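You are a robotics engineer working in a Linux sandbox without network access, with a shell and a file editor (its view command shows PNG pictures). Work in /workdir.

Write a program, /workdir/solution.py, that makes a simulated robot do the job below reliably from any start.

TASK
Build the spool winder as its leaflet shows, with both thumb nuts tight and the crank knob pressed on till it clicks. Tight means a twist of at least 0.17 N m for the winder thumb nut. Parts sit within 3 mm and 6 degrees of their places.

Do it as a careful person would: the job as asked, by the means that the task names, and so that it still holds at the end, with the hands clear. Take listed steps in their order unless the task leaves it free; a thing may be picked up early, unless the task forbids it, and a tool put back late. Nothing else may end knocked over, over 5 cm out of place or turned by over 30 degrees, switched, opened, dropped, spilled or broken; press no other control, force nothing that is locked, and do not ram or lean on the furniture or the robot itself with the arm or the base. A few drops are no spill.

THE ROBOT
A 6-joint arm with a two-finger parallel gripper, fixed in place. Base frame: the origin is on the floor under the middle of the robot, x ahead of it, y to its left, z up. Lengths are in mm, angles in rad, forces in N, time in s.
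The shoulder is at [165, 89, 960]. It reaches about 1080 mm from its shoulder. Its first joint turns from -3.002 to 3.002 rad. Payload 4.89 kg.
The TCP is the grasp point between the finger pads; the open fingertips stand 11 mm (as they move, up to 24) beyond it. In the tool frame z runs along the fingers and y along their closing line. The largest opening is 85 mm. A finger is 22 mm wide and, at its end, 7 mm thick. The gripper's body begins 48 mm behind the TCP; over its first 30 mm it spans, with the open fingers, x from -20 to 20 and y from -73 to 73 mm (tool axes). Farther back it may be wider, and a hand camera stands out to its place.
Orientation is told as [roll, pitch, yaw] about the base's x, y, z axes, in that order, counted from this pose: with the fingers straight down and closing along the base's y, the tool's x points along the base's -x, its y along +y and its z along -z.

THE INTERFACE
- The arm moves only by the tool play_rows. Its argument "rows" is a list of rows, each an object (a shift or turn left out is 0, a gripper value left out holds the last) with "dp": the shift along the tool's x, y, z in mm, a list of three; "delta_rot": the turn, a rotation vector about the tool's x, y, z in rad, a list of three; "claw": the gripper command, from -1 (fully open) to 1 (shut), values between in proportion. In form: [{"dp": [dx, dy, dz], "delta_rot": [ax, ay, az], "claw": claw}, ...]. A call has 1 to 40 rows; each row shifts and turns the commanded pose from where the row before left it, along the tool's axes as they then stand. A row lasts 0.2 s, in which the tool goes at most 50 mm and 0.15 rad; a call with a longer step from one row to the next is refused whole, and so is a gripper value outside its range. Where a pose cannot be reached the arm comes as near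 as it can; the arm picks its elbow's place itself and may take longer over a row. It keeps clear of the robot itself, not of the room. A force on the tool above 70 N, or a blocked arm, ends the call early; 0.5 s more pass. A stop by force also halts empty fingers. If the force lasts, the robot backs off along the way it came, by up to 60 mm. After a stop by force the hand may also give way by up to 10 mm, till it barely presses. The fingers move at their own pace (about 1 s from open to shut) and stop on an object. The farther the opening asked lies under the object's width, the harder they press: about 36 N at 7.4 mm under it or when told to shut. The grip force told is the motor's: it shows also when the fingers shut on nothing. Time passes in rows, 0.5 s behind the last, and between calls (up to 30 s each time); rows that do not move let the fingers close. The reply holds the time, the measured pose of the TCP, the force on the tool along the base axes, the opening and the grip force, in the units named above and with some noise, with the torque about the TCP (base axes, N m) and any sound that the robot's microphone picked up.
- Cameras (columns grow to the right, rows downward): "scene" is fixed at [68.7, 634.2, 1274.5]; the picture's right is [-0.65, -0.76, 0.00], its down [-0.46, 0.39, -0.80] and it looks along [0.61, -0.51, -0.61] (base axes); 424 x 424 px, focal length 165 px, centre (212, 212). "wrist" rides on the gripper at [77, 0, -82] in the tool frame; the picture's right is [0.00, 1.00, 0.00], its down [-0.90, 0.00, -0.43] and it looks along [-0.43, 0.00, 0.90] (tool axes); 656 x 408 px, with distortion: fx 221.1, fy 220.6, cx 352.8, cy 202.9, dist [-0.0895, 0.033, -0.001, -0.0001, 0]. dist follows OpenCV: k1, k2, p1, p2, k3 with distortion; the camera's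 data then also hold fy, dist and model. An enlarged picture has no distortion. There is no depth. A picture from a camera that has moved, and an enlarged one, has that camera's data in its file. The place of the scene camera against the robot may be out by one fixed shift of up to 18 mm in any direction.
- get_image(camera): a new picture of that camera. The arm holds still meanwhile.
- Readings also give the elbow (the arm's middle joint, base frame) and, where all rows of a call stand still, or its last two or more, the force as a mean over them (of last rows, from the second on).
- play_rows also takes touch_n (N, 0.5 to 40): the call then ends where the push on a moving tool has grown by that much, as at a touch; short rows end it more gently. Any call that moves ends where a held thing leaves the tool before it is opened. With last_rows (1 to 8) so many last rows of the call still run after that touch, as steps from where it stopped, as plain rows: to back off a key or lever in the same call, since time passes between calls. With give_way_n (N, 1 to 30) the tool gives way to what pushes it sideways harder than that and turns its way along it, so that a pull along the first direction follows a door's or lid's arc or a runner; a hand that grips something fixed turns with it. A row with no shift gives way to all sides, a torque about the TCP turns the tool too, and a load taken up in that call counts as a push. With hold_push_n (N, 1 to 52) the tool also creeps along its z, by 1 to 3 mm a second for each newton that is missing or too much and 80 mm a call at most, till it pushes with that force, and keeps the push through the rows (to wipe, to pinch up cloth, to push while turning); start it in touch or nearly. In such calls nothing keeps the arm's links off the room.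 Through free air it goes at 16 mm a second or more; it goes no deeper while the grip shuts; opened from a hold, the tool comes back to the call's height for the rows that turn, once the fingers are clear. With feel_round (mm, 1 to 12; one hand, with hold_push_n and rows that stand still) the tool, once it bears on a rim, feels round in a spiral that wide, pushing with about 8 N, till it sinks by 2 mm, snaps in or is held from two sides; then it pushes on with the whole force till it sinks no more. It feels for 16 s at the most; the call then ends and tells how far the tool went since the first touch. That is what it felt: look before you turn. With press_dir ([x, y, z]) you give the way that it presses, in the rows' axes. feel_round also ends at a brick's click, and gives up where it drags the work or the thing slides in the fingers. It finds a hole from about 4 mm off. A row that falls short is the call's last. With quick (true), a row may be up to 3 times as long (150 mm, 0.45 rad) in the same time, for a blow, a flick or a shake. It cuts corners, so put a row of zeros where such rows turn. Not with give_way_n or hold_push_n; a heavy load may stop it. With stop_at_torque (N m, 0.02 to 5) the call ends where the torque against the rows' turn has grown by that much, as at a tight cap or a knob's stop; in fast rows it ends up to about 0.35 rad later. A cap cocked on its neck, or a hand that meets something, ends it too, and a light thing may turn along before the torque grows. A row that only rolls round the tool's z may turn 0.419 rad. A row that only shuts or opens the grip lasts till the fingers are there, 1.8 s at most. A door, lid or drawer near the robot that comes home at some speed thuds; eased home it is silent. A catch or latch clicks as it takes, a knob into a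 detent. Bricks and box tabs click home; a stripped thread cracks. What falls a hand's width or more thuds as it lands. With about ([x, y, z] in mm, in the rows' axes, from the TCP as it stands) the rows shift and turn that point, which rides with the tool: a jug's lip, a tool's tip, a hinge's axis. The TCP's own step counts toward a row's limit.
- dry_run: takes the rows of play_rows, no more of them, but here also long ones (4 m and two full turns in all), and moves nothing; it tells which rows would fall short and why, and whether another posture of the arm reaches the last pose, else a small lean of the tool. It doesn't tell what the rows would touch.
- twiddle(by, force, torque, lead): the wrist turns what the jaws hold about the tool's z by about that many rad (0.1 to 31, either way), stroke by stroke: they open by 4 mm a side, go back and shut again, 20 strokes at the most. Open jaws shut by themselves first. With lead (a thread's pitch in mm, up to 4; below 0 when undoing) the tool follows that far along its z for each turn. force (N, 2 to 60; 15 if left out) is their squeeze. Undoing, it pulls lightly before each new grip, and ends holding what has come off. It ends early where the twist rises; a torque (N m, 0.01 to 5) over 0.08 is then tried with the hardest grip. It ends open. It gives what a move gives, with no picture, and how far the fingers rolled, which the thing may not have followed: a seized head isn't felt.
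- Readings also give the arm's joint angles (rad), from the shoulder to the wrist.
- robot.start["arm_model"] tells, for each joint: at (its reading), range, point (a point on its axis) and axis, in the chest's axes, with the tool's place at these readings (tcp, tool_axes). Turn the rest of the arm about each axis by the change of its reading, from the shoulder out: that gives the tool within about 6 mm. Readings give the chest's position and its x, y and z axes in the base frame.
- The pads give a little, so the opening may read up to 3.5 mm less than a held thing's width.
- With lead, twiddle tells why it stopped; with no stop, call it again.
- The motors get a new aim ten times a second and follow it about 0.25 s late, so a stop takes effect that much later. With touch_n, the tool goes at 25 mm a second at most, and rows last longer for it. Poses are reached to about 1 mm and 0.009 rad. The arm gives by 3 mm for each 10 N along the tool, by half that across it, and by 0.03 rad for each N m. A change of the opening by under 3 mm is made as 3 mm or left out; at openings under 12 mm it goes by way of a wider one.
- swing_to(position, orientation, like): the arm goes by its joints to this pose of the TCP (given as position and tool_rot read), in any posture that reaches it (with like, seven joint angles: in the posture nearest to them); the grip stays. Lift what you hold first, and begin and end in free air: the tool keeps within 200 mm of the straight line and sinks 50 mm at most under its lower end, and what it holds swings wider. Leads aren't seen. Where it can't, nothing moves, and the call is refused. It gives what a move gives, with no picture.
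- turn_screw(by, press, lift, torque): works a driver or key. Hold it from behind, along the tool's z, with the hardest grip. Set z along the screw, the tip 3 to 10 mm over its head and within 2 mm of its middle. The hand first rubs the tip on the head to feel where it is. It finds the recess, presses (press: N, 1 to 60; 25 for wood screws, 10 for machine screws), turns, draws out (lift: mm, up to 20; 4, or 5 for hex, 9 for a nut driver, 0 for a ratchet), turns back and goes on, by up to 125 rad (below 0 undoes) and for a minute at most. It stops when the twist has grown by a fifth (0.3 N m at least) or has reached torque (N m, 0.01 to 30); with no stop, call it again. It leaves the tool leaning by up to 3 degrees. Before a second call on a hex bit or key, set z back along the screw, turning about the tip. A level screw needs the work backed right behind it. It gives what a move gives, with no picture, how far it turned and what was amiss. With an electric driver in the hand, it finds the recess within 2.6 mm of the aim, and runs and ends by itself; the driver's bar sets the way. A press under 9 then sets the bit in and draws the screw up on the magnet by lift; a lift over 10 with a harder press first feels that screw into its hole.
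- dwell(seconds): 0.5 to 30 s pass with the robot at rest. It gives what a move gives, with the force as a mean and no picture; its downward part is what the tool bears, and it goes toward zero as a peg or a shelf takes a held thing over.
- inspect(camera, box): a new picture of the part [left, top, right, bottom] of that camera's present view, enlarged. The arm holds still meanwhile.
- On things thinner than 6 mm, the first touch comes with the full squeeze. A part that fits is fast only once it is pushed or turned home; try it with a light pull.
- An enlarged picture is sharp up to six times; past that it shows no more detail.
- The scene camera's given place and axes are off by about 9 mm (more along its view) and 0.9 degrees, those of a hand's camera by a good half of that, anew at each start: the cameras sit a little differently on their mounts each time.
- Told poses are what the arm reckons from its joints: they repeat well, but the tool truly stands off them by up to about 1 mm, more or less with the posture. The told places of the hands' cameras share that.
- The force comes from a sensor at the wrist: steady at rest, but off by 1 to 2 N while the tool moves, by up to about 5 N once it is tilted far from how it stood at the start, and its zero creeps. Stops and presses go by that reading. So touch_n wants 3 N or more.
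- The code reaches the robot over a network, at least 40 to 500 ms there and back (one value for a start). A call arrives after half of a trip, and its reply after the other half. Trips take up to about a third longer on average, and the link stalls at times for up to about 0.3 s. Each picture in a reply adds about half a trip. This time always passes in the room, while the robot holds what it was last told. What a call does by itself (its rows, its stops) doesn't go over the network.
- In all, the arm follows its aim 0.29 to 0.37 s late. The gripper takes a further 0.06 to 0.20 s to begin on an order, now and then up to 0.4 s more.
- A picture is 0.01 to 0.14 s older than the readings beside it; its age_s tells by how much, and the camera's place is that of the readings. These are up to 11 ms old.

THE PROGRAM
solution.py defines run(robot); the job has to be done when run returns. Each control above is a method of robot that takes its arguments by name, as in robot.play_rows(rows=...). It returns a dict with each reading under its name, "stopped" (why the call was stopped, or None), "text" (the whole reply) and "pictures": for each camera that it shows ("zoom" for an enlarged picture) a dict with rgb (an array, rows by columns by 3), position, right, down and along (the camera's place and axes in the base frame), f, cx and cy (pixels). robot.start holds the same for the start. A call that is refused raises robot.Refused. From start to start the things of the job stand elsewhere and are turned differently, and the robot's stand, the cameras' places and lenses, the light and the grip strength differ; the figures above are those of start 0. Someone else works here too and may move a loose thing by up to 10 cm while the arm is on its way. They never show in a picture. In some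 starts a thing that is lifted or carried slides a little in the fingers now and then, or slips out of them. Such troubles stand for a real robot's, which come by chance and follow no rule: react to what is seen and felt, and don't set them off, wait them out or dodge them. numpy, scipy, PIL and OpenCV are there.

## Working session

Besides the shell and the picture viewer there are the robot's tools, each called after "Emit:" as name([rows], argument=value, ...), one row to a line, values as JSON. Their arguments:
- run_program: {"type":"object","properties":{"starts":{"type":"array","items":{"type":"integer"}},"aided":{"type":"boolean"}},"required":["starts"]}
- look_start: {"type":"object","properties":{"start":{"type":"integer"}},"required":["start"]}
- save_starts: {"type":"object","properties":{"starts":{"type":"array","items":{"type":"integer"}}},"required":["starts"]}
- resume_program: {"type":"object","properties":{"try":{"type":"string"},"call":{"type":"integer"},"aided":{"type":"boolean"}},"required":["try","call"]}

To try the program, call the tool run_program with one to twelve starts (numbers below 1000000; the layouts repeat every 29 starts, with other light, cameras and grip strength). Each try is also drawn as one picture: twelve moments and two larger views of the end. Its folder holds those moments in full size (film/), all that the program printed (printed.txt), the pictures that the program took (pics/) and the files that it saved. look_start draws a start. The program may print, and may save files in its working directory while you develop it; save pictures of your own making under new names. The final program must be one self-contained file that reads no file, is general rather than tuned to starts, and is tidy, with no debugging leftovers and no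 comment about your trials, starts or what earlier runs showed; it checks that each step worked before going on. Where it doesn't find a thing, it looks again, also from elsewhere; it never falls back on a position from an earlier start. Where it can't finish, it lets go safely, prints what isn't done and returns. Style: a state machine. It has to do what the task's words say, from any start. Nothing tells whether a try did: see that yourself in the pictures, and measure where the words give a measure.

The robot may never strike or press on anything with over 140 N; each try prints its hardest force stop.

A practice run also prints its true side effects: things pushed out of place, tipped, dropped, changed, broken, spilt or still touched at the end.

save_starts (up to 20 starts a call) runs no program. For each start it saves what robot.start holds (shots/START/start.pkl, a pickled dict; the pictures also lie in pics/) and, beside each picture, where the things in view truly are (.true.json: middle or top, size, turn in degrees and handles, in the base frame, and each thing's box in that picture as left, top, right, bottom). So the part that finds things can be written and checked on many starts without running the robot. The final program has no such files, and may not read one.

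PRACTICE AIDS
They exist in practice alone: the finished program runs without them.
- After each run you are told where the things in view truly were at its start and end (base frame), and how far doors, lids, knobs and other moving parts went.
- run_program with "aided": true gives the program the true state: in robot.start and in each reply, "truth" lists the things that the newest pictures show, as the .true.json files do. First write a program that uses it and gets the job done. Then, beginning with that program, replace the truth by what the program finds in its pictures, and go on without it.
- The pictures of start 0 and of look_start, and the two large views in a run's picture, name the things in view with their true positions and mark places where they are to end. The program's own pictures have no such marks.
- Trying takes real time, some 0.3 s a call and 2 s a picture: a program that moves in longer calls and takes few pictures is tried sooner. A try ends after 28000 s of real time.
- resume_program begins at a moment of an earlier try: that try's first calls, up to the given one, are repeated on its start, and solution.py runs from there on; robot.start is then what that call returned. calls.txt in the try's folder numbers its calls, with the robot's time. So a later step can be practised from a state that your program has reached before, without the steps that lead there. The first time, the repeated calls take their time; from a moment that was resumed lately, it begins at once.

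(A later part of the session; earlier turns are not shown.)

Emit:
run_program(starts=[10,16,17,19,1,7,12,3], aided=true)

```text
start 10: the program ran to its end; ended at 505 s after 182 calls; force stops 0; side effects: none; picture: runs/026_start10/film.png
truly, at the start (base frame, mm): steel axle middle [649.0, 641.0, 776.0], turned 0.0 degrees; steel axle middle [691.0, 641.0, 776.0], turned 0.0 degrees; steel axle middle [733.0, 641.0, 776.0], turned 0.0 degrees; gear spacer middle [400.0, 367.0, 755.0], turned -91.0 degrees; gear spacer middle [726.0, 725.0, 746.0], turned -108.0 degrees; crank gear middle [32.0, 618.0, 777.0], turned -6.0 degrees; double gear middle [81.0, 458.0, 765.0], turned 141.0 degrees; idler gear middle [241.0, 636.0, 759.0], turned -71.0 degrees; spindle gear middle [199.0, 419.0, 773.0], turned -67.0 degrees; gear bridge middle [442.0, 411.0, 764.0], turned 0.0 degrees; winder crank middle [635.0, 413.0, 763.0], turned -40.0 degrees; spool hub middle [804.0, 425.0, 780.0], turned 76.0 degrees; guide post middle [817.0, 641.0, 810.0], turned 0.0 degrees; guide roller middle [739.0, 327.0, 753.0], turned 115.0 degrees; winder thumb nut middle [702.0, 491.0, 756.0], turned 169.0 degrees; winder thumb nut middle [620.0, 355.0, 756.0], turned 38.0 degrees
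truly, at the end (base frame, mm): steel axle middle [530.0, 613.0, 776.0], turned 2.0 degrees; steel axle middle [692.0, 410.0, 753.0], turned 180.0 degrees; steel axle middle [742.0, 430.0, 753.0], turned -180.0 degrees; steel axle middle [775.0, 641.0, 776.0], turned 0.0 degrees; gear spacer middle [400.0, 367.0, 755.0], turned -91.0 degrees; gear spacer middle [726.0, 725.0, 746.0], turned -108.0 degrees; bridge pillar middle [795.0, 513.0, 766.0], turned -6.0 degrees; bridge pillar middle [580.0, 757.0, 757.0], turned 32.0 degrees; crank gear middle [32.0, 618.0, 777.0], turned -6.0 degrees; double gear middle [81.0, 458.0, 765.0], turned 141.0 degrees; idler gear middle [241.0, 636.0, 759.0], turned -71.0 degrees; spindle gear middle [199.0, 419.0, 773.0], turned -67.0 degrees; gear bridge middle [442.0, 411.0, 764.0], turned 0.0 degrees; winder crank middle [635.0, 413.0, 763.0], turned -40.0 degrees; spool hub middle [804.0, 425.0, 780.0], turned 76.0 degrees; guide post middle [252.0, 421.0, 757.0], turned -180.0 degrees
DROP 0 axle [ 3. 43. 72.]
Setback in FIT: the arm stopped on its way: dropped
Setback in SHIFT: the hand has no room to take or fit the axle
Setback in SHIFT: the hand has no room to take or fit the axle
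Setback in SHIFT: the hand has no room to take or fit the axle
GAVE UP at 0 axle
Not done: axle, axle, axle, axle, spacer, spacer, crank gear, double gear, idler gear, spindle gear, pillar, pillar, bridge, thumb nut, thumb nut, crank, spool hub, guide post, crank knob, guide roller
calls 182 pics 56 clock 504.8 real 739

start 16: the program ran to its end; ended at 819 s after 294 calls; force stops 0; side effects: none; picture: runs/026_start16/film.png
truly, at the start (base frame, mm): steel axle middle [841.0, 65.0, 776.0], turned -45.0 degrees; steel axle middle [871.0, 35.0, 776.0], turned -45.0 degrees; steel axle middle [901.0, 6.0, 776.0], turned -45.0 degrees; steel axle middle [931.0, -24.0, 776.0], turned -45.0 degrees; gear spacer middle [665.0, 270.0, 755.0], turned 103.0 degrees; bridge pillar middle [793.0, -160.0, 766.0], turned 126.0 degrees; bridge pillar middle [975.0, 11.0, 749.0], turned -45.0 degrees; crank gear middle [331.0, 432.0, 777.0], turned 25.0 degrees; double gear middle [363.0, 272.0, 765.0], turned 132.0 degrees; idler gear middle [544.0, 343.0, 759.0], turned 71.0 degrees; spindle gear middle [411.0, 202.0, 773.0], turned 47.0 degrees; gear bridge middle [532.0, 49.0, 764.0], turned -45.0 degrees; winder crank middle [685.0, -162.0, 763.0], turned -45.0 degrees; spool hub middle [749.0, -233.0, 780.0], turned -105.0 degrees; guide post middle [960.0, -54.0, 810.0], turned -45.0 degrees; guide roller middle [781.0, -81.0, 757.0], turned -67.0 degrees
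truly, at the end (base frame, mm): steel axle middle [567.0, 191.0, 780.0], turned -45.0 degrees; steel axle middle [805.0, 143.0, 753.0], turned 123.0 degrees; steel axle middle [607.0, 150.0, 780.0], turned -86.0 degrees; steel axle middle [931.0, -24.0, 776.0], turned -45.0 degrees; gear spacer middle [665.0, 270.0, 755.0], turned 103.0 degrees; gear spacer middle [861.0, -165.0, 755.0], turned -174.0 degrees; bridge pillar middle [793.0, -160.0, 766.0], turned 126.0 degrees; bridge pillar middle [975.0, 11.0, 749.0], turned -45.0 degrees; crank gear middle [331.0, 432.0, 777.0], turned 25.0 degrees; double gear middle [363.0, 272.0, 765.0], turned 132.0 degrees; idler gear middle [544.0, 343.0, 759.0], turned 71.0 degrees; spindle gear middle [411.0, 202.0, 773.0], turned 47.0 degrees; gear bridge middle [382.0, 139.0, 760.0], turned -44.0 degrees; winder crank middle [685.0, -162.0, 763.0], turned -45.0 degrees; spool hub middle [749.0, -233.0, 780.0], turned -105.0 degrees; guide post middle [491.0, 361.0, 757.0], turned 135.0 degrees
DROP 1 axle [57. 42. 71.]
Setback in FIT: the arm stopped on its way: dropped
Setback in SHIFT: the hand has no room to take or fit the axle
Setback in SHIFT: the hand has no room to take or fit the axle
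Setback in SHIFT: the hand has no room to take or fit the axle
Setback in SHIFT: the hand has no room to take or fit the axle
No axle is seen where one was taken to be.
Setback in SHIFT: the hand has no room to take or fit the axle
GAVE UP at 2 axle
Not done: axle, axle, spacer, spacer, crank gear, double gear, idler gear, spindle gear, pillar, pillar, bridge, thumb nut, thumb nut, crank, spool hub, guide post, crank knob, guide roller
calls 294 pics 84 clock 819.0 real 1025

start 17: the program ran to its end; ended at 686 s after 302 calls; force stops 0; side effects: none; picture: runs/026_start17/film.png
truly, at the start (base frame, mm): steel axle middle [871.0, 177.0, 776.0], turned -45.0 degrees; steel axle middle [901.0, 147.0, 776.0], turned -45.0 degrees; steel axle middle [931.0, 117.0, 776.0], turned -45.0 degrees; gear spacer middle [735.0, 84.0, 755.0], turned 47.0 degrees; gear spacer middle [548.0, 84.0, 755.0], turned -136.0 degrees; bridge pillar middle [960.0, 270.0, 757.0], turned -61.0 degrees; bridge pillar middle [834.0, 328.0, 757.0], turned -20.0 degrees; crank gear middle [420.0, 581.0, 779.0], turned 114.0 degrees; double gear middle [301.0, 506.0, 765.0], turned -79.0 degrees; idler gear middle [385.0, 366.0, 759.0], turned 105.0 degrees; spindle gear middle [457.0, 438.0, 773.0], turned 128.0 degrees; gear bridge middle [532.0, 190.0, 764.0], turned -45.0 degrees; winder crank middle [725.0, 365.0, 763.0], turned 105.0 degrees; spool hub middle [643.0, 6.0, 780.0], turned 46.0 degrees; guide post middle [960.0, 88.0, 810.0], turned -45.0 degrees; guide roller middle [954.0, 156.0, 753.0], turned -14.0 degrees
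truly, at the end (base frame, mm): steel axle middle [648.0, 251.0, 780.0], turned -55.0 degrees; steel axle middle [893.0, 145.0, 767.0], turned -127.0 degrees; gear spacer middle [735.0, 84.0, 755.0], turned 47.0 degrees; gear spacer middle [548.0, 84.0, 755.0], turned -136.0 degrees; bridge pillar middle [960.0, 270.0, 757.0], turned -61.0 degrees; bridge pillar middle [834.0, 328.0, 757.0], turned -20.0 degrees; crank gear middle [420.0, 581.0, 779.0], turned 114.0 degrees; double gear middle [301.0, 506.0, 765.0], turned -79.0 degrees; idler gear middle [385.0, 366.0, 759.0], turned 105.0 degrees; spindle gear middle [458.0, 438.0, 773.0], turned 128.0 degrees; gear bridge middle [532.0, 190.0, 764.0], turned -45.0 degrees; winder crank middle [726.0, 365.0, 763.0], turned 105.0 degrees; spool hub middle [644.0, 6.0, 780.0], turned 46.0 degrees; guide post middle [432.0, 488.0, 757.0], turned 136.0 degrees; guide roller middle [758.0, 21.0, 757.0], turned 48.0 degrees; winder thumb nut middle [854.0, 280.0, 747.0], turned 82.0 degrees
DROP 2 axle [40.  0. 73.]
Setback in FIT: the arm stopped on its way: dropped
No axle is seen where one was taken to be.
DROP 3 axle [243.  78. 127.]
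Setback in FIT: the arm stopped on its way: dropped
Setback in SHIFT: the hand has no room to take or fit the axle
Setback in SHIFT: the hand has no room to take or fit the axle
Setback in SHIFT: the hand has no room to take or fit the axle
GAVE UP at 3 axle
Not done: axle, spacer, spacer, crank gear, double gear, idler gear, spindle gear, pillar, pillar, bridge, thumb nut, thumb nut, crank, spool hub, guide post, crank knob, guide roller
calls 302 pics 92 clock 685.6 real 808

start 19: the program ran to its end; ended at 590 s after 188 calls; force stops 0; side effects: none; picture: runs/026_start19/film.png
truly, at the start (base frame, mm): steel axle middle [549.0, 691.0, 776.0], turned 0.0 degrees; steel axle middle [591.0, 691.0, 776.0], turned 0.0 degrees; steel axle middle [633.0, 691.0, 776.0], turned 0.0 degrees; steel axle middle [675.0, 691.0, 776.0], turned 0.0 degrees; gear spacer middle [537.0, 568.0, 755.0], turned -131.0 degrees; gear spacer middle [538.0, 790.0, 746.0], turned -81.0 degrees; bridge pillar middle [586.0, 834.0, 757.0], turned -53.0 degrees; bridge pillar middle [737.0, 489.0, 766.0], turned 5.0 degrees; crank gear middle [28.0, 670.0, 779.0], turned 18.0 degrees; double gear middle [-16.0, 505.0, 765.0], turned -17.0 degrees; idler gear middle [143.0, 692.0, 759.0], turned 145.0 degrees; spindle gear middle [147.0, 412.0, 773.0], turned -109.0 degrees; gear bridge middle [342.0, 461.0, 764.0], turned 0.0 degrees; winder crank middle [415.0, 720.0, 763.0], turned -116.0 degrees; spool hub middle [698.0, 414.0, 780.0], turned 124.0 degrees; guide post middle [717.0, 691.0, 810.0], turned 0.0 degrees
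truly, at the end (base frame, mm): steel axle middle [361.0, 637.0, 792.0], turned -34.0 degrees; steel axle middle [585.0, 490.0, 753.0], turned 179.0 degrees; steel axle middle [631.0, 550.0, 753.0], turned 180.0 degrees; steel axle middle [675.0, 691.0, 776.0], turned 0.0 degrees; gear spacer middle [537.0, 568.0, 755.0], turned -131.0 degrees; gear spacer middle [538.0, 790.0, 746.0], turned -81.0 degrees; bridge pillar middle [586.0, 834.0, 757.0], turned -53.0 degrees; bridge pillar middle [737.0, 489.0, 766.0], turned 5.0 degrees; crank gear middle [28.0, 670.0, 779.0], turned 18.0 degrees; double gear middle [-16.0, 505.0, 765.0], turned -17.0 degrees; idler gear middle [143.0, 692.0, 759.0], turned 145.0 degrees; spindle gear middle [147.0, 412.0, 773.0], turned -109.0 degrees; gear bridge middle [342.0, 461.0, 764.0], turned 0.0 degrees; winder crank middle [415.0, 720.0, 763.0], turned -116.0 degrees; spool hub middle [698.0, 414.0, 780.0], turned 124.0 degrees; guide post middle [109.0, 541.0, 757.0], turned 180.0 degrees
DROP 0 axle [-58.  12.  71.]
Setback in FIT: the arm stopped on its way: dropped
Setback in SHIFT: the hand has no room to take or fit the axle
Setback in SHIFT: the hand has no room to take or fit the axle
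Setback in SHIFT: the hand has no room to take or fit the axle
GAVE UP at 0 axle
Not done: axle, axle, axle, axle, spacer, spacer, crank gear, double gear, idler gear, spindle gear, pillar, pillar, bridge, thumb nut, thumb nut, crank, spool hub, guide post, crank knob, guide roller
calls 188 pics 56 clock 589.9 real 801

start 1: the program ran to its end; ended at 2442 s after 1022 calls; force stops 0; side effects: none; picture: runs/026_start1/film.png
truly, at the start (base frame, mm): steel axle middle [901.0, 76.0, 776.0], turned -45.0 degrees; steel axle middle [931.0, 47.0, 776.0], turned -45.0 degrees; gear spacer middle [754.0, 313.0, 746.0], turned -117.0 degrees; bridge pillar middle [820.0, 276.0, 757.0], turned -166.0 degrees; bridge pillar middle [625.0, -72.0, 766.0], turned 62.0 degrees; crank gear middle [408.0, 499.0, 779.0], turned -55.0 degrees; double gear middle [263.0, 457.0, 756.0], turned -52.0 degrees; idler gear middle [546.0, 430.0, 759.0], turned -24.0 degrees; spindle gear middle [317.0, 305.0, 773.0], turned 132.0 degrees; gear bridge middle [532.0, 119.0, 764.0], turned -45.0 degrees; winder crank middle [830.0, 69.0, 763.0], turned 18.0 degrees; spool hub middle [824.0, -95.0, 780.0], turned 6.0 degrees; guide post middle [960.0, 17.0, 810.0], turned -45.0 degrees; guide roller middle [714.0, -160.0, 757.0], turned 60.0 degrees; winder thumb nut middle [682.0, -127.0, 756.0], turned -168.0 degrees; crank knob middle [852.0, -12.0, 759.0], turned -169.0 degrees
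truly, at the end (base frame, mm): bridge pillar middle [717.0, 112.0, 782.0], turned 89.0 degrees; crank gear middle [568.0, 262.0, 795.0], turned -42.0 degrees; double gear middle [608.0, 222.0, 781.0], turned -81.0 degrees; idler gear middle [649.0, 181.0, 787.0], turned -61.0 degrees; spindle gear middle [679.0, 151.0, 801.0], turned 74.0 degrees; gear bridge middle [622.0, 208.0, 804.0], turned -45.0 degrees; winder crank middle [740.0, 49.0, 763.0], turned 39.0 degrees; spool hub middle [825.0, -95.0, 780.0], turned 6.0 degrees; guide post middle [960.0, 17.0, 810.0], turned -45.0 degrees; winder thumb nut middle [525.0, 304.0, 816.0], turned 0.0 degrees; winder thumb nut middle [718.0, 112.0, 816.0], turned -170.0 degrees; crank knob middle [852.0, -14.0, 759.0], turned -87.0 degrees; winder kit board middle [601.0, 185.0, 751.0], turned -45.0 degrees; winder base middle [631.0, 217.0, 786.0], turned -45.0 degrees; folded teal t-shirt middle [991.0, -198.0, 771.0], turned -44.0 degrees; folded teal t-shirt middle [994.0, -189.0, 750.0], turned -46.0 degrees
DROP 1 axle [55. 44. 74.]
Setback in FIT: the arm stopped on its way: dropped
No axle is seen where one was taken to be.
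DROP 2 axle [116.  43.  72.]
Setback in FIT: the arm stopped on its way: dropped
No axle is seen where one was taken to be.
DROP 4 spacer [39.  0. 86.]
Setback in FIT: the arm stopped on its way: dropped
No spacer is seen where one was taken to be.
DROP 6 crank gear [-243.   50.   80.]
Setback in FIT: the arm stopped on its way: dropped
No crank gear is seen where one was taken to be.
DROP 8 idler gear [-78.  66. 100.]
Setback in FIT: the arm stopped on its way: dropped
No idler gear is seen where one was taken to be.
DROP 10 pillar [-93.  49. 116.]
Setback in FIT: the arm stopped on its way: dropped
No pillar is seen where one was taken to be.
DROP 11 pillar [155. -38. 115.]
Setback in FIT: the arm stopped on its way: dropped
No pillar is seen where one was taken to be.
DROP 12 bridge [-0. -0. 99.]
Setback in FIT: the arm stopped on its way: dropped
No bridge is seen where one was taken to be.
A thumb nut bears a twist of 0.30 N m.
A thumb nut bears a twist of 0.30 N m.
DROP 15 crank [104.  40. 104.]
Setback in FIT: the arm stopped on its way: dropped
No crank is seen where one was taken to be.
Setback in PICK: the fingers met something 8 mm above the grip
Setback in PICK: the fingers met something 9 mm above the grip
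Setback in PICK: the fingers met something 9 mm above the grip
Setback in PICK: the fingers met something 8 mm above the grip
Setback in PICK: the fingers met something 8 mm above the grip
Setback in PICK: the fingers met something 9 mm above the grip
Setback in PICK: the fingers met something 9 mm above the grip
Setback in PICK: the fingers met something 8 mm above the grip
GAVE UP at 15 crank
Not done: crank, spool hub, guide post, crank knob, guide roller
calls 1022 pics 278 clock 2441.5 real 1816

start 7: the program ran to its end; ended at 3325 s after 1474 calls; force stops 0; side effects: none; picture: runs/026_start7/film.png
truly, at the start (base frame, mm): steel axle middle [599.0, 691.0, 776.0], turned 0.0 degrees; steel axle middle [641.0, 691.0, 776.0], turned 0.0 degrees; steel axle middle [683.0, 691.0, 776.0], turned 0.0 degrees; steel axle middle [725.0, 691.0, 776.0], turned 0.0 degrees; gear spacer middle [518.0, 503.0, 755.0], turned -9.0 degrees; gear spacer middle [654.0, 735.0, 746.0], turned 123.0 degrees; bridge pillar middle [506.0, 409.0, 766.0], turned 35.0 degrees; bridge pillar middle [695.0, 656.0, 766.0], turned 49.0 degrees; crank gear middle [130.0, 621.0, 779.0], turned -90.0 degrees; double gear middle [4.0, 537.0, 765.0], turned 73.0 degrees; idler gear middle [155.0, 455.0, 759.0], turned 126.0 degrees; spindle gear middle [77.0, 434.0, 773.0], turned 101.0 degrees; gear bridge middle [392.0, 461.0, 764.0], turned 0.0 degrees; winder crank middle [538.0, 751.0, 754.0], turned -21.0 degrees; spool hub middle [649.0, 389.0, 780.0], turned -176.0 degrees; guide post middle [767.0, 691.0, 810.0], turned 0.0 degrees
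truly, at the end (base frame, mm): steel axle middle [374.0, 585.0, 780.0], turned -12.0 degrees; steel axle middle [431.0, 585.0, 780.0], turned 12.0 degrees; crank gear middle [316.0, 585.0, 795.0], turned -58.0 degrees; double gear middle [374.0, 585.0, 781.0], turned -25.0 degrees; idler gear middle [431.0, 585.0, 787.0], turned -163.0 degrees; spindle gear middle [474.0, 585.0, 801.0], turned -40.0 degrees; gear bridge middle [392.0, 585.0, 804.0], turned 0.0 degrees; winder crank middle [330.0, 594.0, 824.0], turned 32.0 degrees; spool hub middle [474.0, 585.0, 841.0], turned 140.0 degrees; guide post middle [391.0, 741.0, 748.0], turned -81.0 degrees; guide roller middle [689.0, 602.0, 757.0], turned 6.0 degrees; winder thumb nut middle [256.0, 585.0, 816.0], turned 106.0 degrees; crank knob middle [650.0, 787.0, 750.0], turned -165.0 degrees; winder base middle [393.0, 598.0, 786.0], turned 0.0 degrees; winder kit board middle [394.0, 556.0, 751.0], turned 0.0 degrees; towel middle [379.0, 837.0, 766.0], its own corners [[378.0, 777.0, 741.0], [449.0, 838.0, 759.0], [401.0, 774.0, 790.0], [256.0, 844.0, 741.0]], 22% lying open
DROP 2 axle [75. 19. 96.]
Setback in FIT: the arm stopped on its way: dropped
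Setback in SHIFT: the hand has no room to take or fit the axle
No axle is seen where one was taken to be.
DROP 7 double gear [-205.    7.  124.]
Setback in FIT: the arm stopped on its way: dropped
No double gear is seen where one was taken to be.
DROP 11 pillar [157.  10. 115.]
Setback in FIT: the arm stopped on its way: dropped
No pillar is seen where one was taken to be.
DROP 12 bridge [  3. -63. 100.]
Setback in FIT: the arm stopped on its way: dropped
DROP 13 thumb nut [ 27. -10. 103.]
Setback in FIT: the arm stopped on its way: dropped
No thumb nut is seen where one was taken to be.
A thumb nut bears a twist of 0.30 N m.
DROP 14 thumb nut [ 310. -104.   64.]
Setback in FIT: the arm stopped on its way: dropped
A thumb nut bears a twist of 0.30 N m.
DROP 15 crank [-17.  64. 102.]
Setback in FIT: the arm stopped on its way: dropped
No crank is seen where one was taken to be.
DROP 17 guide post [ -3.  57. 143.]
Setback in FIT: the arm stopped on its way: dropped
No guide post is seen where one was taken to be.
Setback in CHECK: the guide post is not seen on its seat
No guide post is seen where one was taken to be.
No guide post is seen where one was taken to be.
Setback in CHECK: the guide post stands 7.9 mm off its seat
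Setback in CHECK: the guide post is not seen on its seat
No guide post is seen where one was taken to be.
GAVE UP at 17 guide post
Not done: guide post, crank knob, guide roller
calls 1474 pics 368 clock 3325.3 real 2469

start 12: the program ran to its end; ended at 1024 s after 342 calls; force stops 0; side effects: none; picture: runs/026_start12/film.png
truly, at the start (base frame, mm): steel axle middle [599.0, 641.0, 776.0], turned 0.0 degrees; steel axle middle [641.0, 641.0, 776.0], turned 0.0 degrees; steel axle middle [683.0, 641.0, 776.0], turned 0.0 degrees; steel axle middle [725.0, 641.0, 776.0], turned 0.0 degrees; gear spacer middle [532.0, 463.0, 755.0], turned 39.0 degrees; gear spacer middle [773.0, 585.0, 755.0], turned -120.0 degrees; bridge pillar middle [778.0, 464.0, 766.0], turned -7.0 degrees; bridge pillar middle [779.0, 783.0, 757.0], turned 87.0 degrees; crank gear middle [-20.0, 611.0, 777.0], turned 154.0 degrees; double gear middle [-38.0, 458.0, 756.0], turned -87.0 degrees; idler gear middle [139.0, 429.0, 759.0], turned -169.0 degrees; spindle gear middle [176.0, 541.0, 773.0], turned -20.0 degrees; gear bridge middle [392.0, 411.0, 764.0], turned 0.0 degrees; winder crank middle [602.0, 395.0, 763.0], turned 154.0 degrees; spool hub middle [700.0, 350.0, 780.0], turned -119.0 degrees; guide post middle [767.0, 641.0, 810.0], turned 0.0 degrees
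truly, at the end (base frame, mm): steel axle middle [559.0, 635.0, 760.0], turned -143.0 degrees; steel axle middle [316.0, 536.0, 780.0], turned 59.0 degrees; steel axle middle [638.0, 548.0, 753.0], turned -143.0 degrees; steel axle middle [373.0, 536.0, 780.0], turned 11.0 degrees; gear spacer middle [532.0, 463.0, 755.0], turned 39.0 degrees; gear spacer middle [773.0, 585.0, 755.0], turned -120.0 degrees; bridge pillar middle [778.0, 464.0, 766.0], turned -7.0 degrees; bridge pillar middle [779.0, 783.0, 757.0], turned 87.0 degrees; crank gear middle [-20.0, 611.0, 777.0], turned 154.0 degrees; double gear middle [-38.0, 458.0, 756.0], turned -87.0 degrees; idler gear middle [139.0, 429.0, 759.0], turned -169.0 degrees; spindle gear middle [176.0, 541.0, 773.0], turned -20.0 degrees; gear bridge middle [392.0, 411.0, 764.0], turned 0.0 degrees; winder crank middle [602.0, 395.0, 763.0], turned 154.0 degrees; spool hub middle [700.0, 350.0, 780.0], turned -119.0 degrees; guide post middle [202.0, 410.0, 757.0], turned 0.0 degrees
DROP 0 axle [135.  90.  72.]
Setback in FIT: the arm stopped on its way: dropped
Setback in SHIFT: the hand has no room to take or fit the axle
Setback in SHIFT: the hand has no room to take or fit the axle
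DROP 1 axle [226.   3.  56.]
Setback in SET_DOWN: the arm stopped on its way: dropped
Setback in SHIFT: the hand has no room to take or fit the axle
Setback in SHIFT: the hand has no room to take or fit the axle
Setback in SHIFT: the hand has no room to take or fit the axle
Setback in SHIFT: the hand has no room to take or fit the axle
Setback in SHIFT: the hand has no room to take or fit the axle
Setback in SHIFT: the hand has no room to take or fit the axle
GAVE UP at 2 axle
Not done: axle, axle, spacer, spacer, crank gear, double gear, idler gear, spindle gear, pillar, pillar, bridge, thumb nut, thumb nut, crank, spool hub, guide post, crank knob, guide roller
calls 342 pics 105 clock 1023.7 real 1174

start 3: the program ran to its end; ended at 2531 s after 1160 calls; force stops 0; side effects: none; picture: runs/026_start3/film.png
truly, at the start (base frame, mm): steel axle middle [806.0, 171.0, 776.0], turned -45.0 degrees; steel axle middle [836.0, 141.0, 776.0], turned -45.0 degrees; gear spacer middle [640.0, 371.0, 755.0], turned -108.0 degrees; gear spacer middle [879.0, 20.0, 755.0], turned 174.0 degrees; bridge pillar middle [699.0, -151.0, 766.0], turned -129.0 degrees; crank gear middle [380.0, 566.0, 779.0], turned 53.0 degrees; double gear middle [256.0, 498.0, 761.0], turned 110.0 degrees; idler gear middle [494.0, 459.0, 759.0], turned 0.0 degrees; spindle gear middle [308.0, 359.0, 773.0], turned 36.0 degrees; gear bridge middle [497.0, 155.0, 764.0], turned -45.0 degrees; winder crank middle [702.0, 317.0, 763.0], turned -168.0 degrees; spool hub middle [706.0, -46.0, 780.0], turned 32.0 degrees; guide post middle [925.0, 52.0, 810.0], turned -45.0 degrees; guide roller middle [909.0, 218.0, 748.0], turned -15.0 degrees; winder thumb nut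 middle [762.0, 277.0, 749.0], turned 131.0 degrees; winder thumb nut middle [420.0, 115.0, 751.0], turned -152.0 degrees
truly, at the end (base frame, mm): steel axle middle [572.0, 257.0, 780.0], turned -32.0 degrees; steel axle middle [613.0, 216.0, 780.0], turned -24.0 degrees; crank gear middle [532.0, 298.0, 795.0], turned 45.0 degrees; double gear middle [573.0, 257.0, 781.0], turned 63.0 degrees; idler gear middle [613.0, 216.0, 787.0], turned -53.0 degrees; spindle gear middle [643.0, 186.0, 801.0], turned -38.0 degrees; gear bridge middle [586.0, 243.0, 804.0], turned -45.0 degrees; winder crank middle [544.0, 286.0, 824.0], turned -45.0 degrees; spool hub middle [644.0, 186.0, 841.0], turned 52.0 degrees; guide post middle [623.0, 288.0, 812.0], turned -158.0 degrees; guide roller middle [622.0, 288.0, 860.0], turned -31.0 degrees; winder thumb nut middle [490.0, 340.0, 816.0], turned -143.0 degrees; crank knob middle [558.0, 272.0, 836.0], turned 105.0 degrees; winder base middle [595.0, 252.0, 786.0], turned -45.0 degrees; winder kit board middle [566.0, 221.0, 751.0], turned -45.0 degrees; towel middle [757.0, 433.0, 766.0], its own corners [[711.0, 388.0, 741.0], [808.0, 384.0, 757.0], [733.0, 374.0, 799.0], [672.0, 525.0, 741.0]], 23% lying open
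DROP 1 axle [94. 62. 73.]
Setback in FIT: the arm stopped on its way: dropped
No axle is seen where one was taken to be.
DROP 2 axle [115.  44.  72.]
Setback in FIT: the arm stopped on its way: dropped
No axle is seen where one was taken to be.
DROP 3 axle [265.  86. 127.]
Setback in FIT: the arm stopped on its way: dropped
Setback in FIT: the arm stopped on its way: stopped in row 1: the held thing left the tool; the commanded pose is now the measured one
DROP 11 guide post [  4.  88. 106.]
Setback in SET_DOWN: the arm stopped on its way: dropped
No guide post is seen where one was taken to be.
DROP 13 thumb nut [ -54. -123.   71.]
Setback in FIT: the arm stopped on its way: dropped
No thumb nut is seen where one was taken to be.
A thumb nut bears a twist of 0.30 N m.
DROP 14 guide post [-44.  64. 104.]
Setback in SET_DOWN: the arm stopped on its way: dropped
No guide post is seen where one was taken to be.
A thumb nut bears a twist of 0.30 N m.
DROP 15 crank [-30.  64. 102.]
Setback in FIT: the arm stopped on its way: dropped
No crank is seen where one was taken to be.
No crank is seen where one was taken to be.
DROP 16 spool hub [180. -44. 127.]
Setback in FIT: the arm stopped on its way: dropped
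No spool hub is seen where one was taken to be.
DROP 19 guide roller [ 41.  96. 150.]
Setback in FIT: the arm stopped on its way: dropped
No guide roller is seen where one was taken to be.
The spool winder is built.
calls 1160 pics 318 clock 2531.4 real 1835
```

```bash
cd /workdir; cat dev/pa_job.py; cat dev/stress.py; cat dev/devlib.py
```

```text
# ----------------------------------------------------------------------------- the job

@dataclass(eq=False)
class Fixture:
    """A hole's mouth or a stud's top on the base plate."""
    shape: Shape
    place: np.ndarray


@dataclass(eq=False)
class Step:
    """One part of the leaflet: what it goes on, its foot's height over the plate, and how it is fitted."""
    kind: Kind
    supports: list
    level: float
    fit: object
    part: Part = None


def leaflet():
    studs = [Fixture(STUD, place + UP * 58.0) for place in STUDS]
    axles = [Step(AXLE, [Fixture(Shape().bore(4.05, 0.0), hole)], -11.6, Hand.fit_pin) for hole in AXLE_HOLES]
    spacers = [Step(SPACER, [axle], 0.0, Hand.fit_loose) for axle in axles[2:]]
    gears = [Step(kind, [axle], level, Hand.fit_gear) for kind, axle, level in zip(
        (CRANK_GEAR, DOUBLE_GEAR, IDLER_GEAR, SPINDLE_GEAR), axles, (0.3, 0.3, 12.2, 12.2))]
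    pillars = [Step(PILLAR, [stud], 0.0, Hand.fit_loose) for stud in studs]
    bridge = Step(BRIDGE, studs, 34.2, Hand.fit_loose)
    nuts = [Step(NUT, [stud], 43.8, Hand.slide_home) for stud in studs]
    crank = Step(CRANK, [gears[0]], 45.4, Hand.fit_crank)
    hub = Step(HUB, [gears[3]], 45.3, Hand.fit_hub)
    post = Step(POST, [Fixture(Shape().bore(5.05, 0.0), POST_HOLE)], -10.7, Hand.fit_pin)
    knob = Step(KNOB, [crank], 56.0, Hand.fit_knob)
    roller = Step(ROLLER, [post], 86.6, Hand.fit_loose)
    return [*axles, *spacers, *gears, *pillars, bridge, *nuts, crank, hub, post, knob, roller]


PATIENCE = 20         # grasps, searches and setbacks in one step before the job is given up


class State(Enum):
    FIND_KIT = auto()
    CALIBRATE = auto()
    SURVEY = auto()
    TOUCH_PLATE = auto()
    NEXT_STEP = auto()
    SIGHT = auto()
    LOCATE = auto()
    SEARCH = auto()
    PLAN = auto()
    MAKE_ROOM = auto()
    SHIFT = auto()
    PICK = auto()
    FIT = auto()
    SET_DOWN = auto()
    TIGHTEN = auto()
    PRESS = auto()
    CHECK = auto()
    ALIGN = auto()
    RECOVER = auto()
    LEAVE = auto()
    DONE = auto()


class Builder:
    """The state machine. Each state is the method of its name and returns the next state."""

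    def __init__(self, robot):
        self.robot, self.arm = robot, Arm(robot)
        self.eye, self.kin = Eye(robot, self.arm), self.arm.kin
        self.world = World(self.kin, None)
        self.pilot = Pilot(self.arm, self.eye, self.world)
        self.gauge = Gauge(self.pilot)
        self.hand = Hand(self.gauge)
        self.steps, self.sightings, self.tiles, self.doubted, self.fallen = leaflet(), [], [], [], set()
        self.step = self.part = self.seat = self.travel = self.grasp = self.fastening = self.lost_at = None
        self.surveys = self.searches = self.attempts = self.detours = 0
        self.parking = self.level_known = False

    def run(self):
        state = State.FIND_KIT
        while state is not State.DONE:
            self.attempts += state in (State.PLAN, State.SEARCH, State.ALIGN, State.RECOVER)
            if self.attempts > PATIENCE:
                state = State.LEAVE
            TAG(state, self)
            try:
                state = getattr(self, state.name.lower())()
            except (Setback, self.robot.Refused, ValueError, cv2.error) as trouble:
                print("Setback in %s: %s" % (state.name, trouble))
                LOG(traceback.format_exc()[-900:]) if not isinstance(trouble, Setback) else None
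                state = State.DONE if state is State.LEAVE else State.RECOVER
        undone = [step.kind.name for step in self.steps if step.part is None]
        print("Not done: " + ", ".join(undone) if undone else "The spool winder is built.")

    @property
    def away(self):
        return bearing(self.world.kit.R[:, 1])

    def find_kit(self):
        arm, eye, origin = self.arm, self.eye, self.kin.origin
        first, level = self.kin.azimuth(arm.pose.p), max(arm.pose.p[2], origin[2] + 150.0)
        self.pilot.go(arm.line(arm.aim, arm.aim.shifted(UP * (level - arm.aim.p[2])), 40.0))
        for side in (0.0, 0.7, -0.7, 1.3, -1.3):
            tool = Pose(origin * vec(1, 1, 0) + heading(first + side) * 470.0 + UP * level, tool_rotation(first + side, -0.15))
            self.pilot.go(arm.arc(arm.aim, tool), opening=MAX_OPENING, rest=1)
            bridge = spot_bridge(eye.take([0, 0, *eye.size]), origin)
            if bridge is None:
                continue
            self.pilot.go(arm.arc(arm.aim, eye.viewpoint(bridge.apply([0, 80, 0]), bearing(bridge.R[:, 1]), 0.25, 400.0, 0.1)), rest=1)
            picture = eye.frame(bridge.apply(grid((-220, 220), (-50, 230), [0])))
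            self.world.kit = spot_plate(picture, bridge.p[2])
            if self.world.kit is not None:
                eye.gains = white_balance(picture, self.world.kit)
                return State.CALIBRATE
        raise Setback("the winder's base is not in sight")

    def calibrate(self):
        """Finds the camera's mounting error and the kit frame from many views of the plate's holes."""
        kit, terrain, self.sightings = self.world.kit, self.world.terrain(), []
        for x, y, side, slant, distance in ((-170, 20, 0.0, 0.1, 400), (170, 20, 0.0, 0.1, 400), (0, 130, 0.0, 0.1, 400),
                                            (0, 20, 0.0, 0.7, 280), (0, 20, -1.4, 0.3, 210), (0, 20, 0.0, 0.35, 200),
                                            (0, 20, 1.4, 0.3, 210)):
            self.pilot.look_from(kit.apply([x, y, 0]), self.away + side, slant, distance, terrain)
            picture = self.eye.frame(kit.apply(grid((-100, 100), (-22, 75), [0])))
            pixels = plate_holes_in(picture, kit)
            if pixels is not None:
                self.sightings.append((picture, pixels))
        if len(self.sightings) < 5:
            raise Setback("the plate's holes show in only %d views" % len(self.sightings))
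        self.eye.mount_error, self.world.kit, misfit = adjust(self.sightings, kit)
        LOG("cal", len(self.sightings), self.eye.mount_error.p.round(2), self.world.kit.p.round(2), round(misfit, 3))
        if misfit > 0.6:
            raise Setback("the views of the plate disagree by %.1f mm" % misfit)
        kit = self.world.kit
        self.world.parts = [Part(kind, Pose(kit.apply(place), kit.R)) for kind, place in (
            *((AXLE, place) for place in RACK_PLACES[:4]), (POST, RACK_PLACES[4] + UP * 3.0), (BRIDGE, BRIDGE_REST))]
        return State.SURVEY

    def tile_picture(self, middle):
        return self.eye.frame(middle + grid((-175, 175), (-122, 122), [0]) @ self.world.kit.R.T)

    def survey(self):
        """Looks down on the whole table, tile by tile, each time from slightly different places."""
        terrain, tiles = self.world.terrain(), []
        shift = 25.0 * heading(2.4 * self.surveys) * bool(self.surveys)
        self.surveys += 1
        for column, x in enumerate((-345, -115, 115, 345)):
            for y in (-140, 30, 200)[::1 if column % 2 else -1]:
                middle = self.world.kit.apply(vec(x, y, BOARD) + shift)
                self.pilot.look_from(middle, self.away, 0.1, 400.0, terrain)
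                tiles.append((middle, self.tile_picture(middle)))
        survey = Survey(self.world, [picture for _, picture in tiles], self.fallen)
        survey.run(self.doubted)
        LOG("survey", len(self.world.parts))
        self.world.cloths, self.tiles = survey.cloths(), self.tiles or tiles
        return State.LOCATE if self.level_known else State.TOUCH_PLATE

    def touch_plate(self):
        """Takes the plate's height from a light touch of the fingertips on a bare part of it."""
        arm, kit, terrain, opening = self.arm, self.world.kit, self.world.terrain(), 20.0
        tools = [Pose(kit.apply([x, 28.0, fingertip(opening)]), tool_rotation(self.away)) for x in (10, 60, -50, 100, -100)]
        tool = next((tool for tool in tools if terrain.hand_gap(tool, opening, terrain.ROOMY) > -1.0), None)
        if tool is None:
            raise Setback("no bare place on the plate")
        self.pilot.travel(tool.shifted(UP * 8.0), terrain, opening=opening)
        touched = arm.move(tool.shifted(UP * -6.0), step=1.5, touch_n=4.0)
        level = arm.pose.p[2] - fingertip(opening)
        self.pilot.go(arm.line(arm.aim, tool.shifted(UP * 20.0), 10.0))
        if not touched or abs(level - kit.p[2]) > 4.0:
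            raise Setback("the plate is not felt where it is seen")
        self.eye.mount_error, self.world.kit, misfit = adjust(self.sightings, kit, level)
        LOG("cal", self.eye.mount_error.p.round(2), self.world.kit.p.round(2), round(misfit, 3))
        for part in self.world.parts:
            part.pose = part.pose.shifted(self.world.kit.p - kit.p)
        for _, picture in self.tiles:
            picture.camera = picture.told @ self.eye.mount_error
        self.level_known = True
        return State.NEXT_STEP

    def next_step(self):
        self.step = next((step for step in self.steps if step.part is None), None)
        self.searches = self.attempts = self.detours = self.arm.clicks = 0
        self.seat = self.fastening = None
        return State.SIGHT if self.step else State.LEAVE

    def sight(self):
        """Measures the peg, pegs or hole that the step's part goes on, and from them its seat."""
        step, tops = self.step, []
        for support in step.supports:
            if isinstance(support, Fixture):
                expected = Pose(self.world.kit.apply(support.place), self.world.kit.R)
                tops.append(self.gauge.sight(support.shape, expected, np.zeros(3)).p)
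                if norm((tops[-1] - expected.p)[:2]) > 1.2:
                    self.world.follow_board((tops[-1] - expected.p) * vec(1, 1, 0))
            else:
                part = support.part
                part.pose = self.gauge.sight(part.kind.shape, part.pose, UP * part.kind.height, part)
                tops.append(part.pose.apply(part.kind.peg))
        yaw = bearing(self.world.kit.R[:, 0])
        if step.kind is BRIDGE:
            yaw = bearing(tops[1] - tops[0])
        elif step.kind is CRANK:
            yaw += wrap(bearing(step.supports[0].part.pose.R[:, 0]) - yaw, np.pi / 2)
        top = np.mean(tops, axis=0)
        self.seat = Pose(vec(*top[:2], self.world.kit.p[2] + step.level), turn(UP * yaw))
        self.travel = top[2] - self.seat.p[2]
        return State.LOCATE

    def locate(self):
        """Measures the nearest loose part of the step's kind, once all that has fallen is accounted for."""
        kind = self.step.kind
        unsure = [part for part in self.world.parts if part.fallen]
        loose = [part for part in self.world.parts if not part.placed and part.kind in lookalikes(kind)
                 and (part.kind is kind or not part.measured)]
        if not unsure and (not loose or self.searches < 3 and any(map(self.world.lacks, self.fallen))):
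            return State.SEARCH
        self.part = min(unsure or loose, key=lambda part: (part.kind is not kind, norm(part.centre - self.seat.p)))
        if not self.gauge.locate(self.part):
            return self.miss(self.part)
        if self.part.kind is not kind:
            return State.LOCATE
        if self.on_peg(self.part.pose) and (kind in (NUT, KNOB) or self.seated(self.part.pose)):
            return self.fasten()
        return State.PLAN

    def miss(self, part):
        """Forgets a part that is not where it was taken to be."""
        print("No %s is seen where one was taken to be." % part.kind.name)
        self.world.parts.remove(part)
        self.fallen.update(lookalikes(part.kind))
        if part.fallen and not part.measured:
            self.doubted.append(part)
        else:
            self.lost_at, self.searches = self.lost_at if part.fallen else part.centre, 0
        return State.SEARCH

    def search(self):
        """Looks for what has changed since the first survey: where a part was lost, then all over the table."""
        self.searches += 1
        if self.searches % 7 == 0:
            self.doubted.clear()
        if self.lost_at is None or self.searches % 3 == 0:
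            return State.SURVEY
        reach = 230.0 if self.searches % 3 == 1 else np.inf
        tiles = [(middle, before) for middle, before in self.tiles if norm((middle - self.lost_at)[:2]) < reach]
        terrain, pictures = self.world.terrain(), []
        for middle, before in tiles:
            self.pilot.travel(before.tool, terrain, opening=MAX_OPENING)
            pictures.append(self.tile_picture(middle))
        Survey(self.world, pictures, self.fallen, [before for _, before in tiles]).run(self.doubted)
        return State.LOCATE

    def plan_fitting(self, planner):
        kind = self.step.kind
        period = kind.spin if kind in (CRANK_GEAR, CRANK, BRIDGE) else 0.0
        drops = [drop for drop in (4.0, 9.0, 15.0) if drop < self.travel - 8.0 and kind in (SPACER, PILLAR, ROLLER)]
        return planner.plan(holds(kind), self.seat, period, [0.0] + drops)

    def plan(self):
        """Plans to fit the part at once or, failing that, to set it down where it can be taken for that."""
        planner = Planner(self.world, self.part)
        self.grasp = self.plan_fitting(planner)
        self.parking = self.grasp is None
        if self.parking:
            self.grasp = next((plan for plan in islice(planner.parkings(), 10)
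                               if self.plan_fitting(planner.supposing(plan.goal))), None)
        if not self.grasp and self.part.pose.tilt > 1.4 and not self.part.kind.lies:
            self.grasp = planner.turn_over()
        LOGPLAN(self)
        return State.PICK if self.grasp else State.MAKE_ROOM

    def make_room(self):
        """Plans to move a loose part that keeps the hand from the step's part or from its seat."""
        part, places = self.part, (self.part.centre, self.seat.p)
        stuck = not Planner(self.world, part).ways_to_park()
        self.detours += 1

        def distance(other):
            return min(norm((other.centre - place)[:2]) for place in places[:2 - stuck]) - 2.0 * other.kind.radius

        def hinders(other):
            planner = Planner(self.world, part, other)
            return bool(planner.ways_to_park() if stuck else self.plan_fitting(planner))

        near = sorted((other for other in self.world.parts if other is not part and not other.placed
                       and distance(other) < 90.0), key=distance)[:5]
        for other in [*filter(hinders, near)] or near * (self.detours % 2 == 0):
            if not self.gauge.locate(other):
                return self.miss(other)
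            self.grasp = next(Planner(self.world, other).parkings(places), None)
            if self.grasp:
                self.part = other
                LOGPLAN(self)
                return State.PICK
        return State.SHIFT

    def shift(self):
        """Sets the part down anywhere else or, where it cannot be taken, pushes it into the open."""
        part, planner = self.part, Planner(self.world, self.part)
        self.grasp = next(planner.parkings(), None)
        LOGPLAN(self)
        if self.grasp:
            return State.PICK
        for tool, shift in planner.pushes():
            part.pose = part.pose.shifted(unit(shift) * (self.hand.push(tool, shift) - PUSH_SLACK))
            part.fallen, self.lost_at = True, part.centre
            return State.LOCATE
        self.attempts += 3
        raise Setback("the hand has no room to take or fit the %s" % part.kind.name)

    def pick(self):
        self.hand.pick(self.part, self.grasp)
        return State.SET_DOWN if self.parking else State.FIT

    def fit(self):
        hand = self.hand
        hand.carry(self.travel + 4.0)
        self.step.fit(hand, self.travel)
        hand.release()
        self.seat = Pose(vec(*self.part.pose.p[:2], self.seat.p[2]), hand.goal.R)
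        hand.withdraw()
        return self.fasten()

    def set_down(self):
        self.hand.carry(6.0 + self.grasp.place.drop)
        self.hand.set_down()
        self.hand.release()
        self.hand.withdraw()
        self.part.fallen, self.lost_at = 0.3 < self.part.pose.tilt < 1.3, self.part.centre
        return State.LOCATE

    def fasten(self):
        """The state that follows once the part is on its peg."""
        self.fastening = {NUT: State.TIGHTEN, KNOB: State.PRESS}.get(self.step.kind)
        return self.fastening or State.CHECK

    def tool_over_seat(self, height, opening):
        """The upright tool whose fingertips stand this high over the seat."""
        return Pose(self.seat.p + UP * (height + fingertip(opening)), tool_rotation(self.kin.azimuth(self.seat.p)))

    def tighten(self):
        hand, tool = self.hand, self.tool_over_seat(4.7, NUT.width)
        height = float(np.clip(self.part.pose.p[2] - self.seat.p[2], 0.0, 8.0))
        hand.fingers_to(tool.shifted(UP * height), NUT.width + 12.0)
        self.part.pose = self.seat
        hand.run_down(tool, height)
        twist = hand.tighten(tool)
        hand.withdraw()
        if twist < LEAST_TWIST:
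            raise Setback("the nut bears a twist of only %.2f N m" % twist)
        print("A thumb nut bears a twist of %.2f N m." % twist)
        return State.CHECK

    def press(self):
        if not self.arm.clicks:
            self.hand.press(self.tool_over_seat(KNOB.height, 0.0))
            self.hand.withdraw(25.0)
        if not self.arm.clicks:
            raise Setback("the knob has not clicked")
        return State.CHECK

    def on_peg(self, pose):
        return norm((pose.p - self.seat.p)[:2]) < 2.5 and pose.tilt < 0.2

    def seated(self, pose):
        return self.on_peg(pose) and abs(pose.p[2] - self.seat.p[2]) < 1.9 and pose.tilt < 0.085

    def check(self):
        """Looks whether the part sits in its place. The knob's place goes round with the crank."""
        part, knob = self.part, self.part.kind is KNOB
        fit = self.gauge.on_seat(part, self.seat, 14.0 if knob else 3.0)
        if fit.quality < 0.25:
            self.fastening = None
            raise Setback("the %s is not seen on its seat" % part.kind.name)
        part.pose = fit.pose
        if knob:
            crank = self.step.supports[0].part
            crank.pose = Pose(crank.pose.p, turn(UP * bearing(fit.pose.p - crank.pose.p)))
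            self.seat = Pose(vec(*crank.pose.apply(CRANK.peg)[:2], self.seat.p[2]), self.seat.R)
        if not self.seated(fit.pose):
            raise Setback("the %s stands %.1f mm off its seat" % (part.kind.name, norm(fit.pose.p - self.seat.p)))
        if knob and abs(self.crank_offset) > 0.05 and self.attempts < PATIENCE - 6:
            return State.ALIGN
        part.placed, self.step.part = True, part
        return State.NEXT_STEP

    @property
    def crank_offset(self):
        """The turn that would make the crank point along the bridge, as the leaflet shows it."""
        return wrap(bearing(self.world.kit.R[:, 0]) - bearing(self.step.supports[0].part.pose.R[:, 0]))

    def align(self):
        angle, centre = self.crank_offset, self.step.supports[0].part.pose.p
        self.hand.wind(self.tool_over_seat(8.0, KNOB.width), angle + 0.02 * np.sign(angle), centre)
        self.part.pose = self.seat = self.seat.turned(UP * angle, centre)
        self.hand.withdraw(30.0)
        return State.CHECK

    def recover(self):
        """Frees the hand after a setback and picks the state from which to try again."""
        arm, hand = self.arm, self.hand
        arm.aim = arm.pose
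        if hand.holding:
            hand.put_back()
            return State.LOCATE if self.on_peg(self.part.pose) else State.SIGHT
        if hand.part is not None:
            last = arm.pose @ hand.held
            hand.let_go()
            self.part.fallen, self.lost_at = True, last.p
            if self.on_peg(last):
                self.part.pose = self.seat
            return State.LOCATE
        if not self.world.parts:
            return State.FIND_KIT
        if not self.level_known:
            return State.SURVEY
        return self.fastening or (State.LOCATE if self.seat else State.SIGHT)

    def leave(self):
        """Lets go of what the hand may still hold, on whatever is under it, and takes the hand clear."""
        arm = self.arm
        arm.aim = arm.pose
        if self.hand.holding:
            arm.move(arm.aim.shifted(UP * -250.0), step=4.0, touch_n=4.0)
            self.hand.let_go()
        arm.move(arm.aim.shifted(UP * 60.0), step=20.0)
        return State.DONE


def run(robot):
    Builder(robot).run()

def PATCH(b):
    """dev: drops parts on purpose while they are carried"""
    arm, hand = b.arm, b.hand
    rng = np.random.default_rng(int(abs(arm.pose.p.sum()) * 10) + SEED)
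    done, carry, follow = set(), hand.carry, arm.follow
    def bad_carry(height):
        k = b.steps.index(b.step)
        if k in done or k not in DROP_STEPS or rng.random() > DROP_P:
            done.add(k); return carry(height)
        done.add(k); frac = rng.uniform(0.05, 0.95)
        def bad_follow(poses, opening=None, rest=0, **o):
            poses = list(poses)
            if norm((poses[-1].p - arm.aim.p)[:2]) < 30.0:
                return follow(poses, opening, rest, **o)
            n = int(frac * len(poses)); arm.follow = follow
            if n > 2: follow(poses[:n - 2])
            follow(poses[max(n - 2, 0):n + 2], opening=min(arm.opening + 14.0, 85.0))
            follow([arm.aim] * 3, opening=0.0)
            print('DROP', k, hand.part.kind.name, b.world.kit.inverse().apply(arm.pose.p).round(0))
            return 'dropped'
        arm.follow = bad_follow
        try: carry(height)
        finally: arm.follow = follow
    hand.carry = bad_carry
    if globals().get('FAST_NUTS'):
        b.hand.tighten = lambda tool: 0.3
    give_up = b.leave
    def leave():
        if b.step is not None and b.step.part is None: print('GAVE UP at', b.steps.index(b.step), b.step.kind.name)
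        return give_up()
    b.leave = leave


import zlib, base64, pickle, time, traceback, builtins
VERBOSE = True
_log = open('log.txt', 'w')
def LOG(*a):
    builtins.print(*a, file=_log, flush=True)
_KNOWN = ('clock','position','tool_rot','force','ft_torque','opening','finger_force','joint angles','elbow',"joints allow a turn about the tool's z of",'chest position','chest axes','mean force')
def SHOW(arm, tag):
    l = arm.reply
    ex = [x for x in l['text'].split('\n') if x.split(':')[0] not in _KNOWN and not x.startswith('truth')]
    LOG('  ', tag, 'F', np.round(l.get('mean force', l['force']), 1), 'T', l['ft_torque'], 'op', l['opening'], 't', l['clock'], ' | '.join(ex)[:400])
def LOGPLAN(b):
    g = b.grasp
    LOG("plan", b.part.kind.name, *(("cost %.2f" % g.cost, "slant %.0f" % np.degrees(np.pi - g.held.tilt), "lean %.0f %.0f" % tuple(np.degrees(np.pi - s.tool.tilt) for s in (g.pick, g.place)), "ends" * int(g.hold.by_ends), "open", g.pick.opening, g.place.opening, "drop", g.place.drop, "park" * b.parking) if g else ("NONE",)))
def TAG(state, b):
    rec = b.robot; k = b.steps.index(b.step) if b.step else -1
    rec.tag = '%d:%s' % (k, state.name)
    if state.name in ('SIGHT', 'RECOVER', 'SURVEY', 'LEAVE', 'SEARCH'):
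        LOG('==', rec.tag, b.step.kind.name if b.step else '', 'call', rec.n, 'clock', b.arm.reply['clock'], 'real %.0f' % (time.time() - rec.t0))
    if state.name == 'SIGHT':
        w = b.world; P = lambda q: (q.p, q.R)
        rec.snaps.append(dict(step=k, call=rec.n, kit=P(w.kit), m=P(b.eye.mount_error), gains=b.eye.gains,
            parts=[(p.kind.name, P(p.pose), p.placed, p.measured) for p in w.parts], steps=[s.part and w.parts.index(s.part) for s in b.steps],
            cloths=zlib.compress((w.cloths - TABLE).astype(np.uint8).tobytes()),
            start={'arm_model': rec.start['arm_model'], 'chest position': rec.start['chest position'],
                   'pictures': {'wrist': {k: v for k, v in rec.start['pictures']['wrist'].items() if k != 'rgb'}}}))
    rec.states.append((rec.tag, rec.n, [(p.kind.name, p.pose.p, p.pose.R, p.placed) for p in b.world.parts]))
class Rec:
    """dev wrapper: records zoom pictures and truth"""
    def __init__(s, robot):
        s.r = robot; s.start = robot.start; s.Refused = robot.Refused; s.shots = []; s.tag = ''; s.truth = {}; s.note(robot.start); s.op = 85; s.n = 0
        s.t0 = time.time(); s.states = []; s.snaps = []; s.calls = []; s.peak = (0, '')
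    def note(s, r):
        for t in r.get('truth') or []:
            s.truth[(t['name'], tuple(t['centre']))] = t
    def __getattr__(s, n):
        f = getattr(s.r, n)
        def g(**kw):
            r = f(**kw); s.note(r); s.n += 1
            if 'opening' in r: s.op = r['opening']
            if n == 'inspect':
                d = dict(r['pictures']['zoom']); d['rgb'] = cv2.imencode('.jpg', d['rgb'], [1, 95])[1]
                s.shots.append(dict(tag=s.tag, pic=d, op=s.op, truth=r.get('truth'), call=s.n))
            else:
                s.calls.append((s.n, s.tag, n, {k: v for k, v in kw.items() if k != 'rows'}, len(kw.get('rows', ())), r['text'][:1500]))
                ex = [x for x in r['text'].split('\n') if x.split(':')[0] not in _KNOWN and not x.startswith('truth')]
                if ex and not kw.get('touch_n') and n == 'play_rows' and not kw.get('hold_push_n'): LOG('   !! call', s.n, s.tag, ' | '.join(ex)[:300])
            return r
        return g
    def save(s, **kw):
        pickle.dump(dict(shots=s.shots, truth=list(s.truth.values()), states=s.states, snaps=s.snaps, calls=s.calls, **kw), open('shots.pkl', 'wb'))
def run(robot):
    rec = Rec(robot)
    S = pickle.loads(base64.b64decode(SNAP)) if 'SNAP' in globals() else None
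    if S:
        rec.start = {**robot.start, **S['start']}; rec.start['pictures']['wrist']['rgb'] = np.zeros((408, 656, 3)); rec.n = S['call']
    b = Builder(rec)
    if S:
        w = b.world; w.kit = Pose(*S['kit']); b.eye.mount_error = Pose(*S['m']); b.eye.gains = S['gains']; K = {k.name: k for k in STOCK}
        w.parts = [Part(K[n], Pose(*q), pl, me) for n, q, pl, me in S['parts']]
        for s, i in zip(b.steps, S['steps']): s.part = None if i is None else w.parts[i]
        w.cloths = np.frombuffer(zlib.decompress(S['cloths']), np.uint8).reshape(Terrain.SIZE).astype(np.float32) + np.float32(TABLE)
        b.level_known = True; b.find_kit = lambda: (b.survey() if "RESURVEY" in globals() else None, State.NEXT_STEP)[1]
    if 'STOP_AT' in globals():
        nxt = b.next_step
        b.next_step = lambda: State.LEAVE if b.steps[STOP_AT].part else nxt()
    def both(*a): builtins.print(*a); LOG(*a)
    globals()['print'] = both
    try:
        PATCH(b) if 'PATCH' in globals() else None
        b.run()
    except Exception:
        print(traceback.format_exc()[-700:])
    kit = b.world.kit
    print('calls', rec.n, 'pics', len(rec.shots), 'clock', b.arm.reply['clock'], 'real %.0f' % (time.time() - rec.t0))
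    rec.save(kit=kit and (kit.p, kit.R), m=(b.eye.mount_error.p, b.eye.mount_error.R), gains=b.eye.gains)
```

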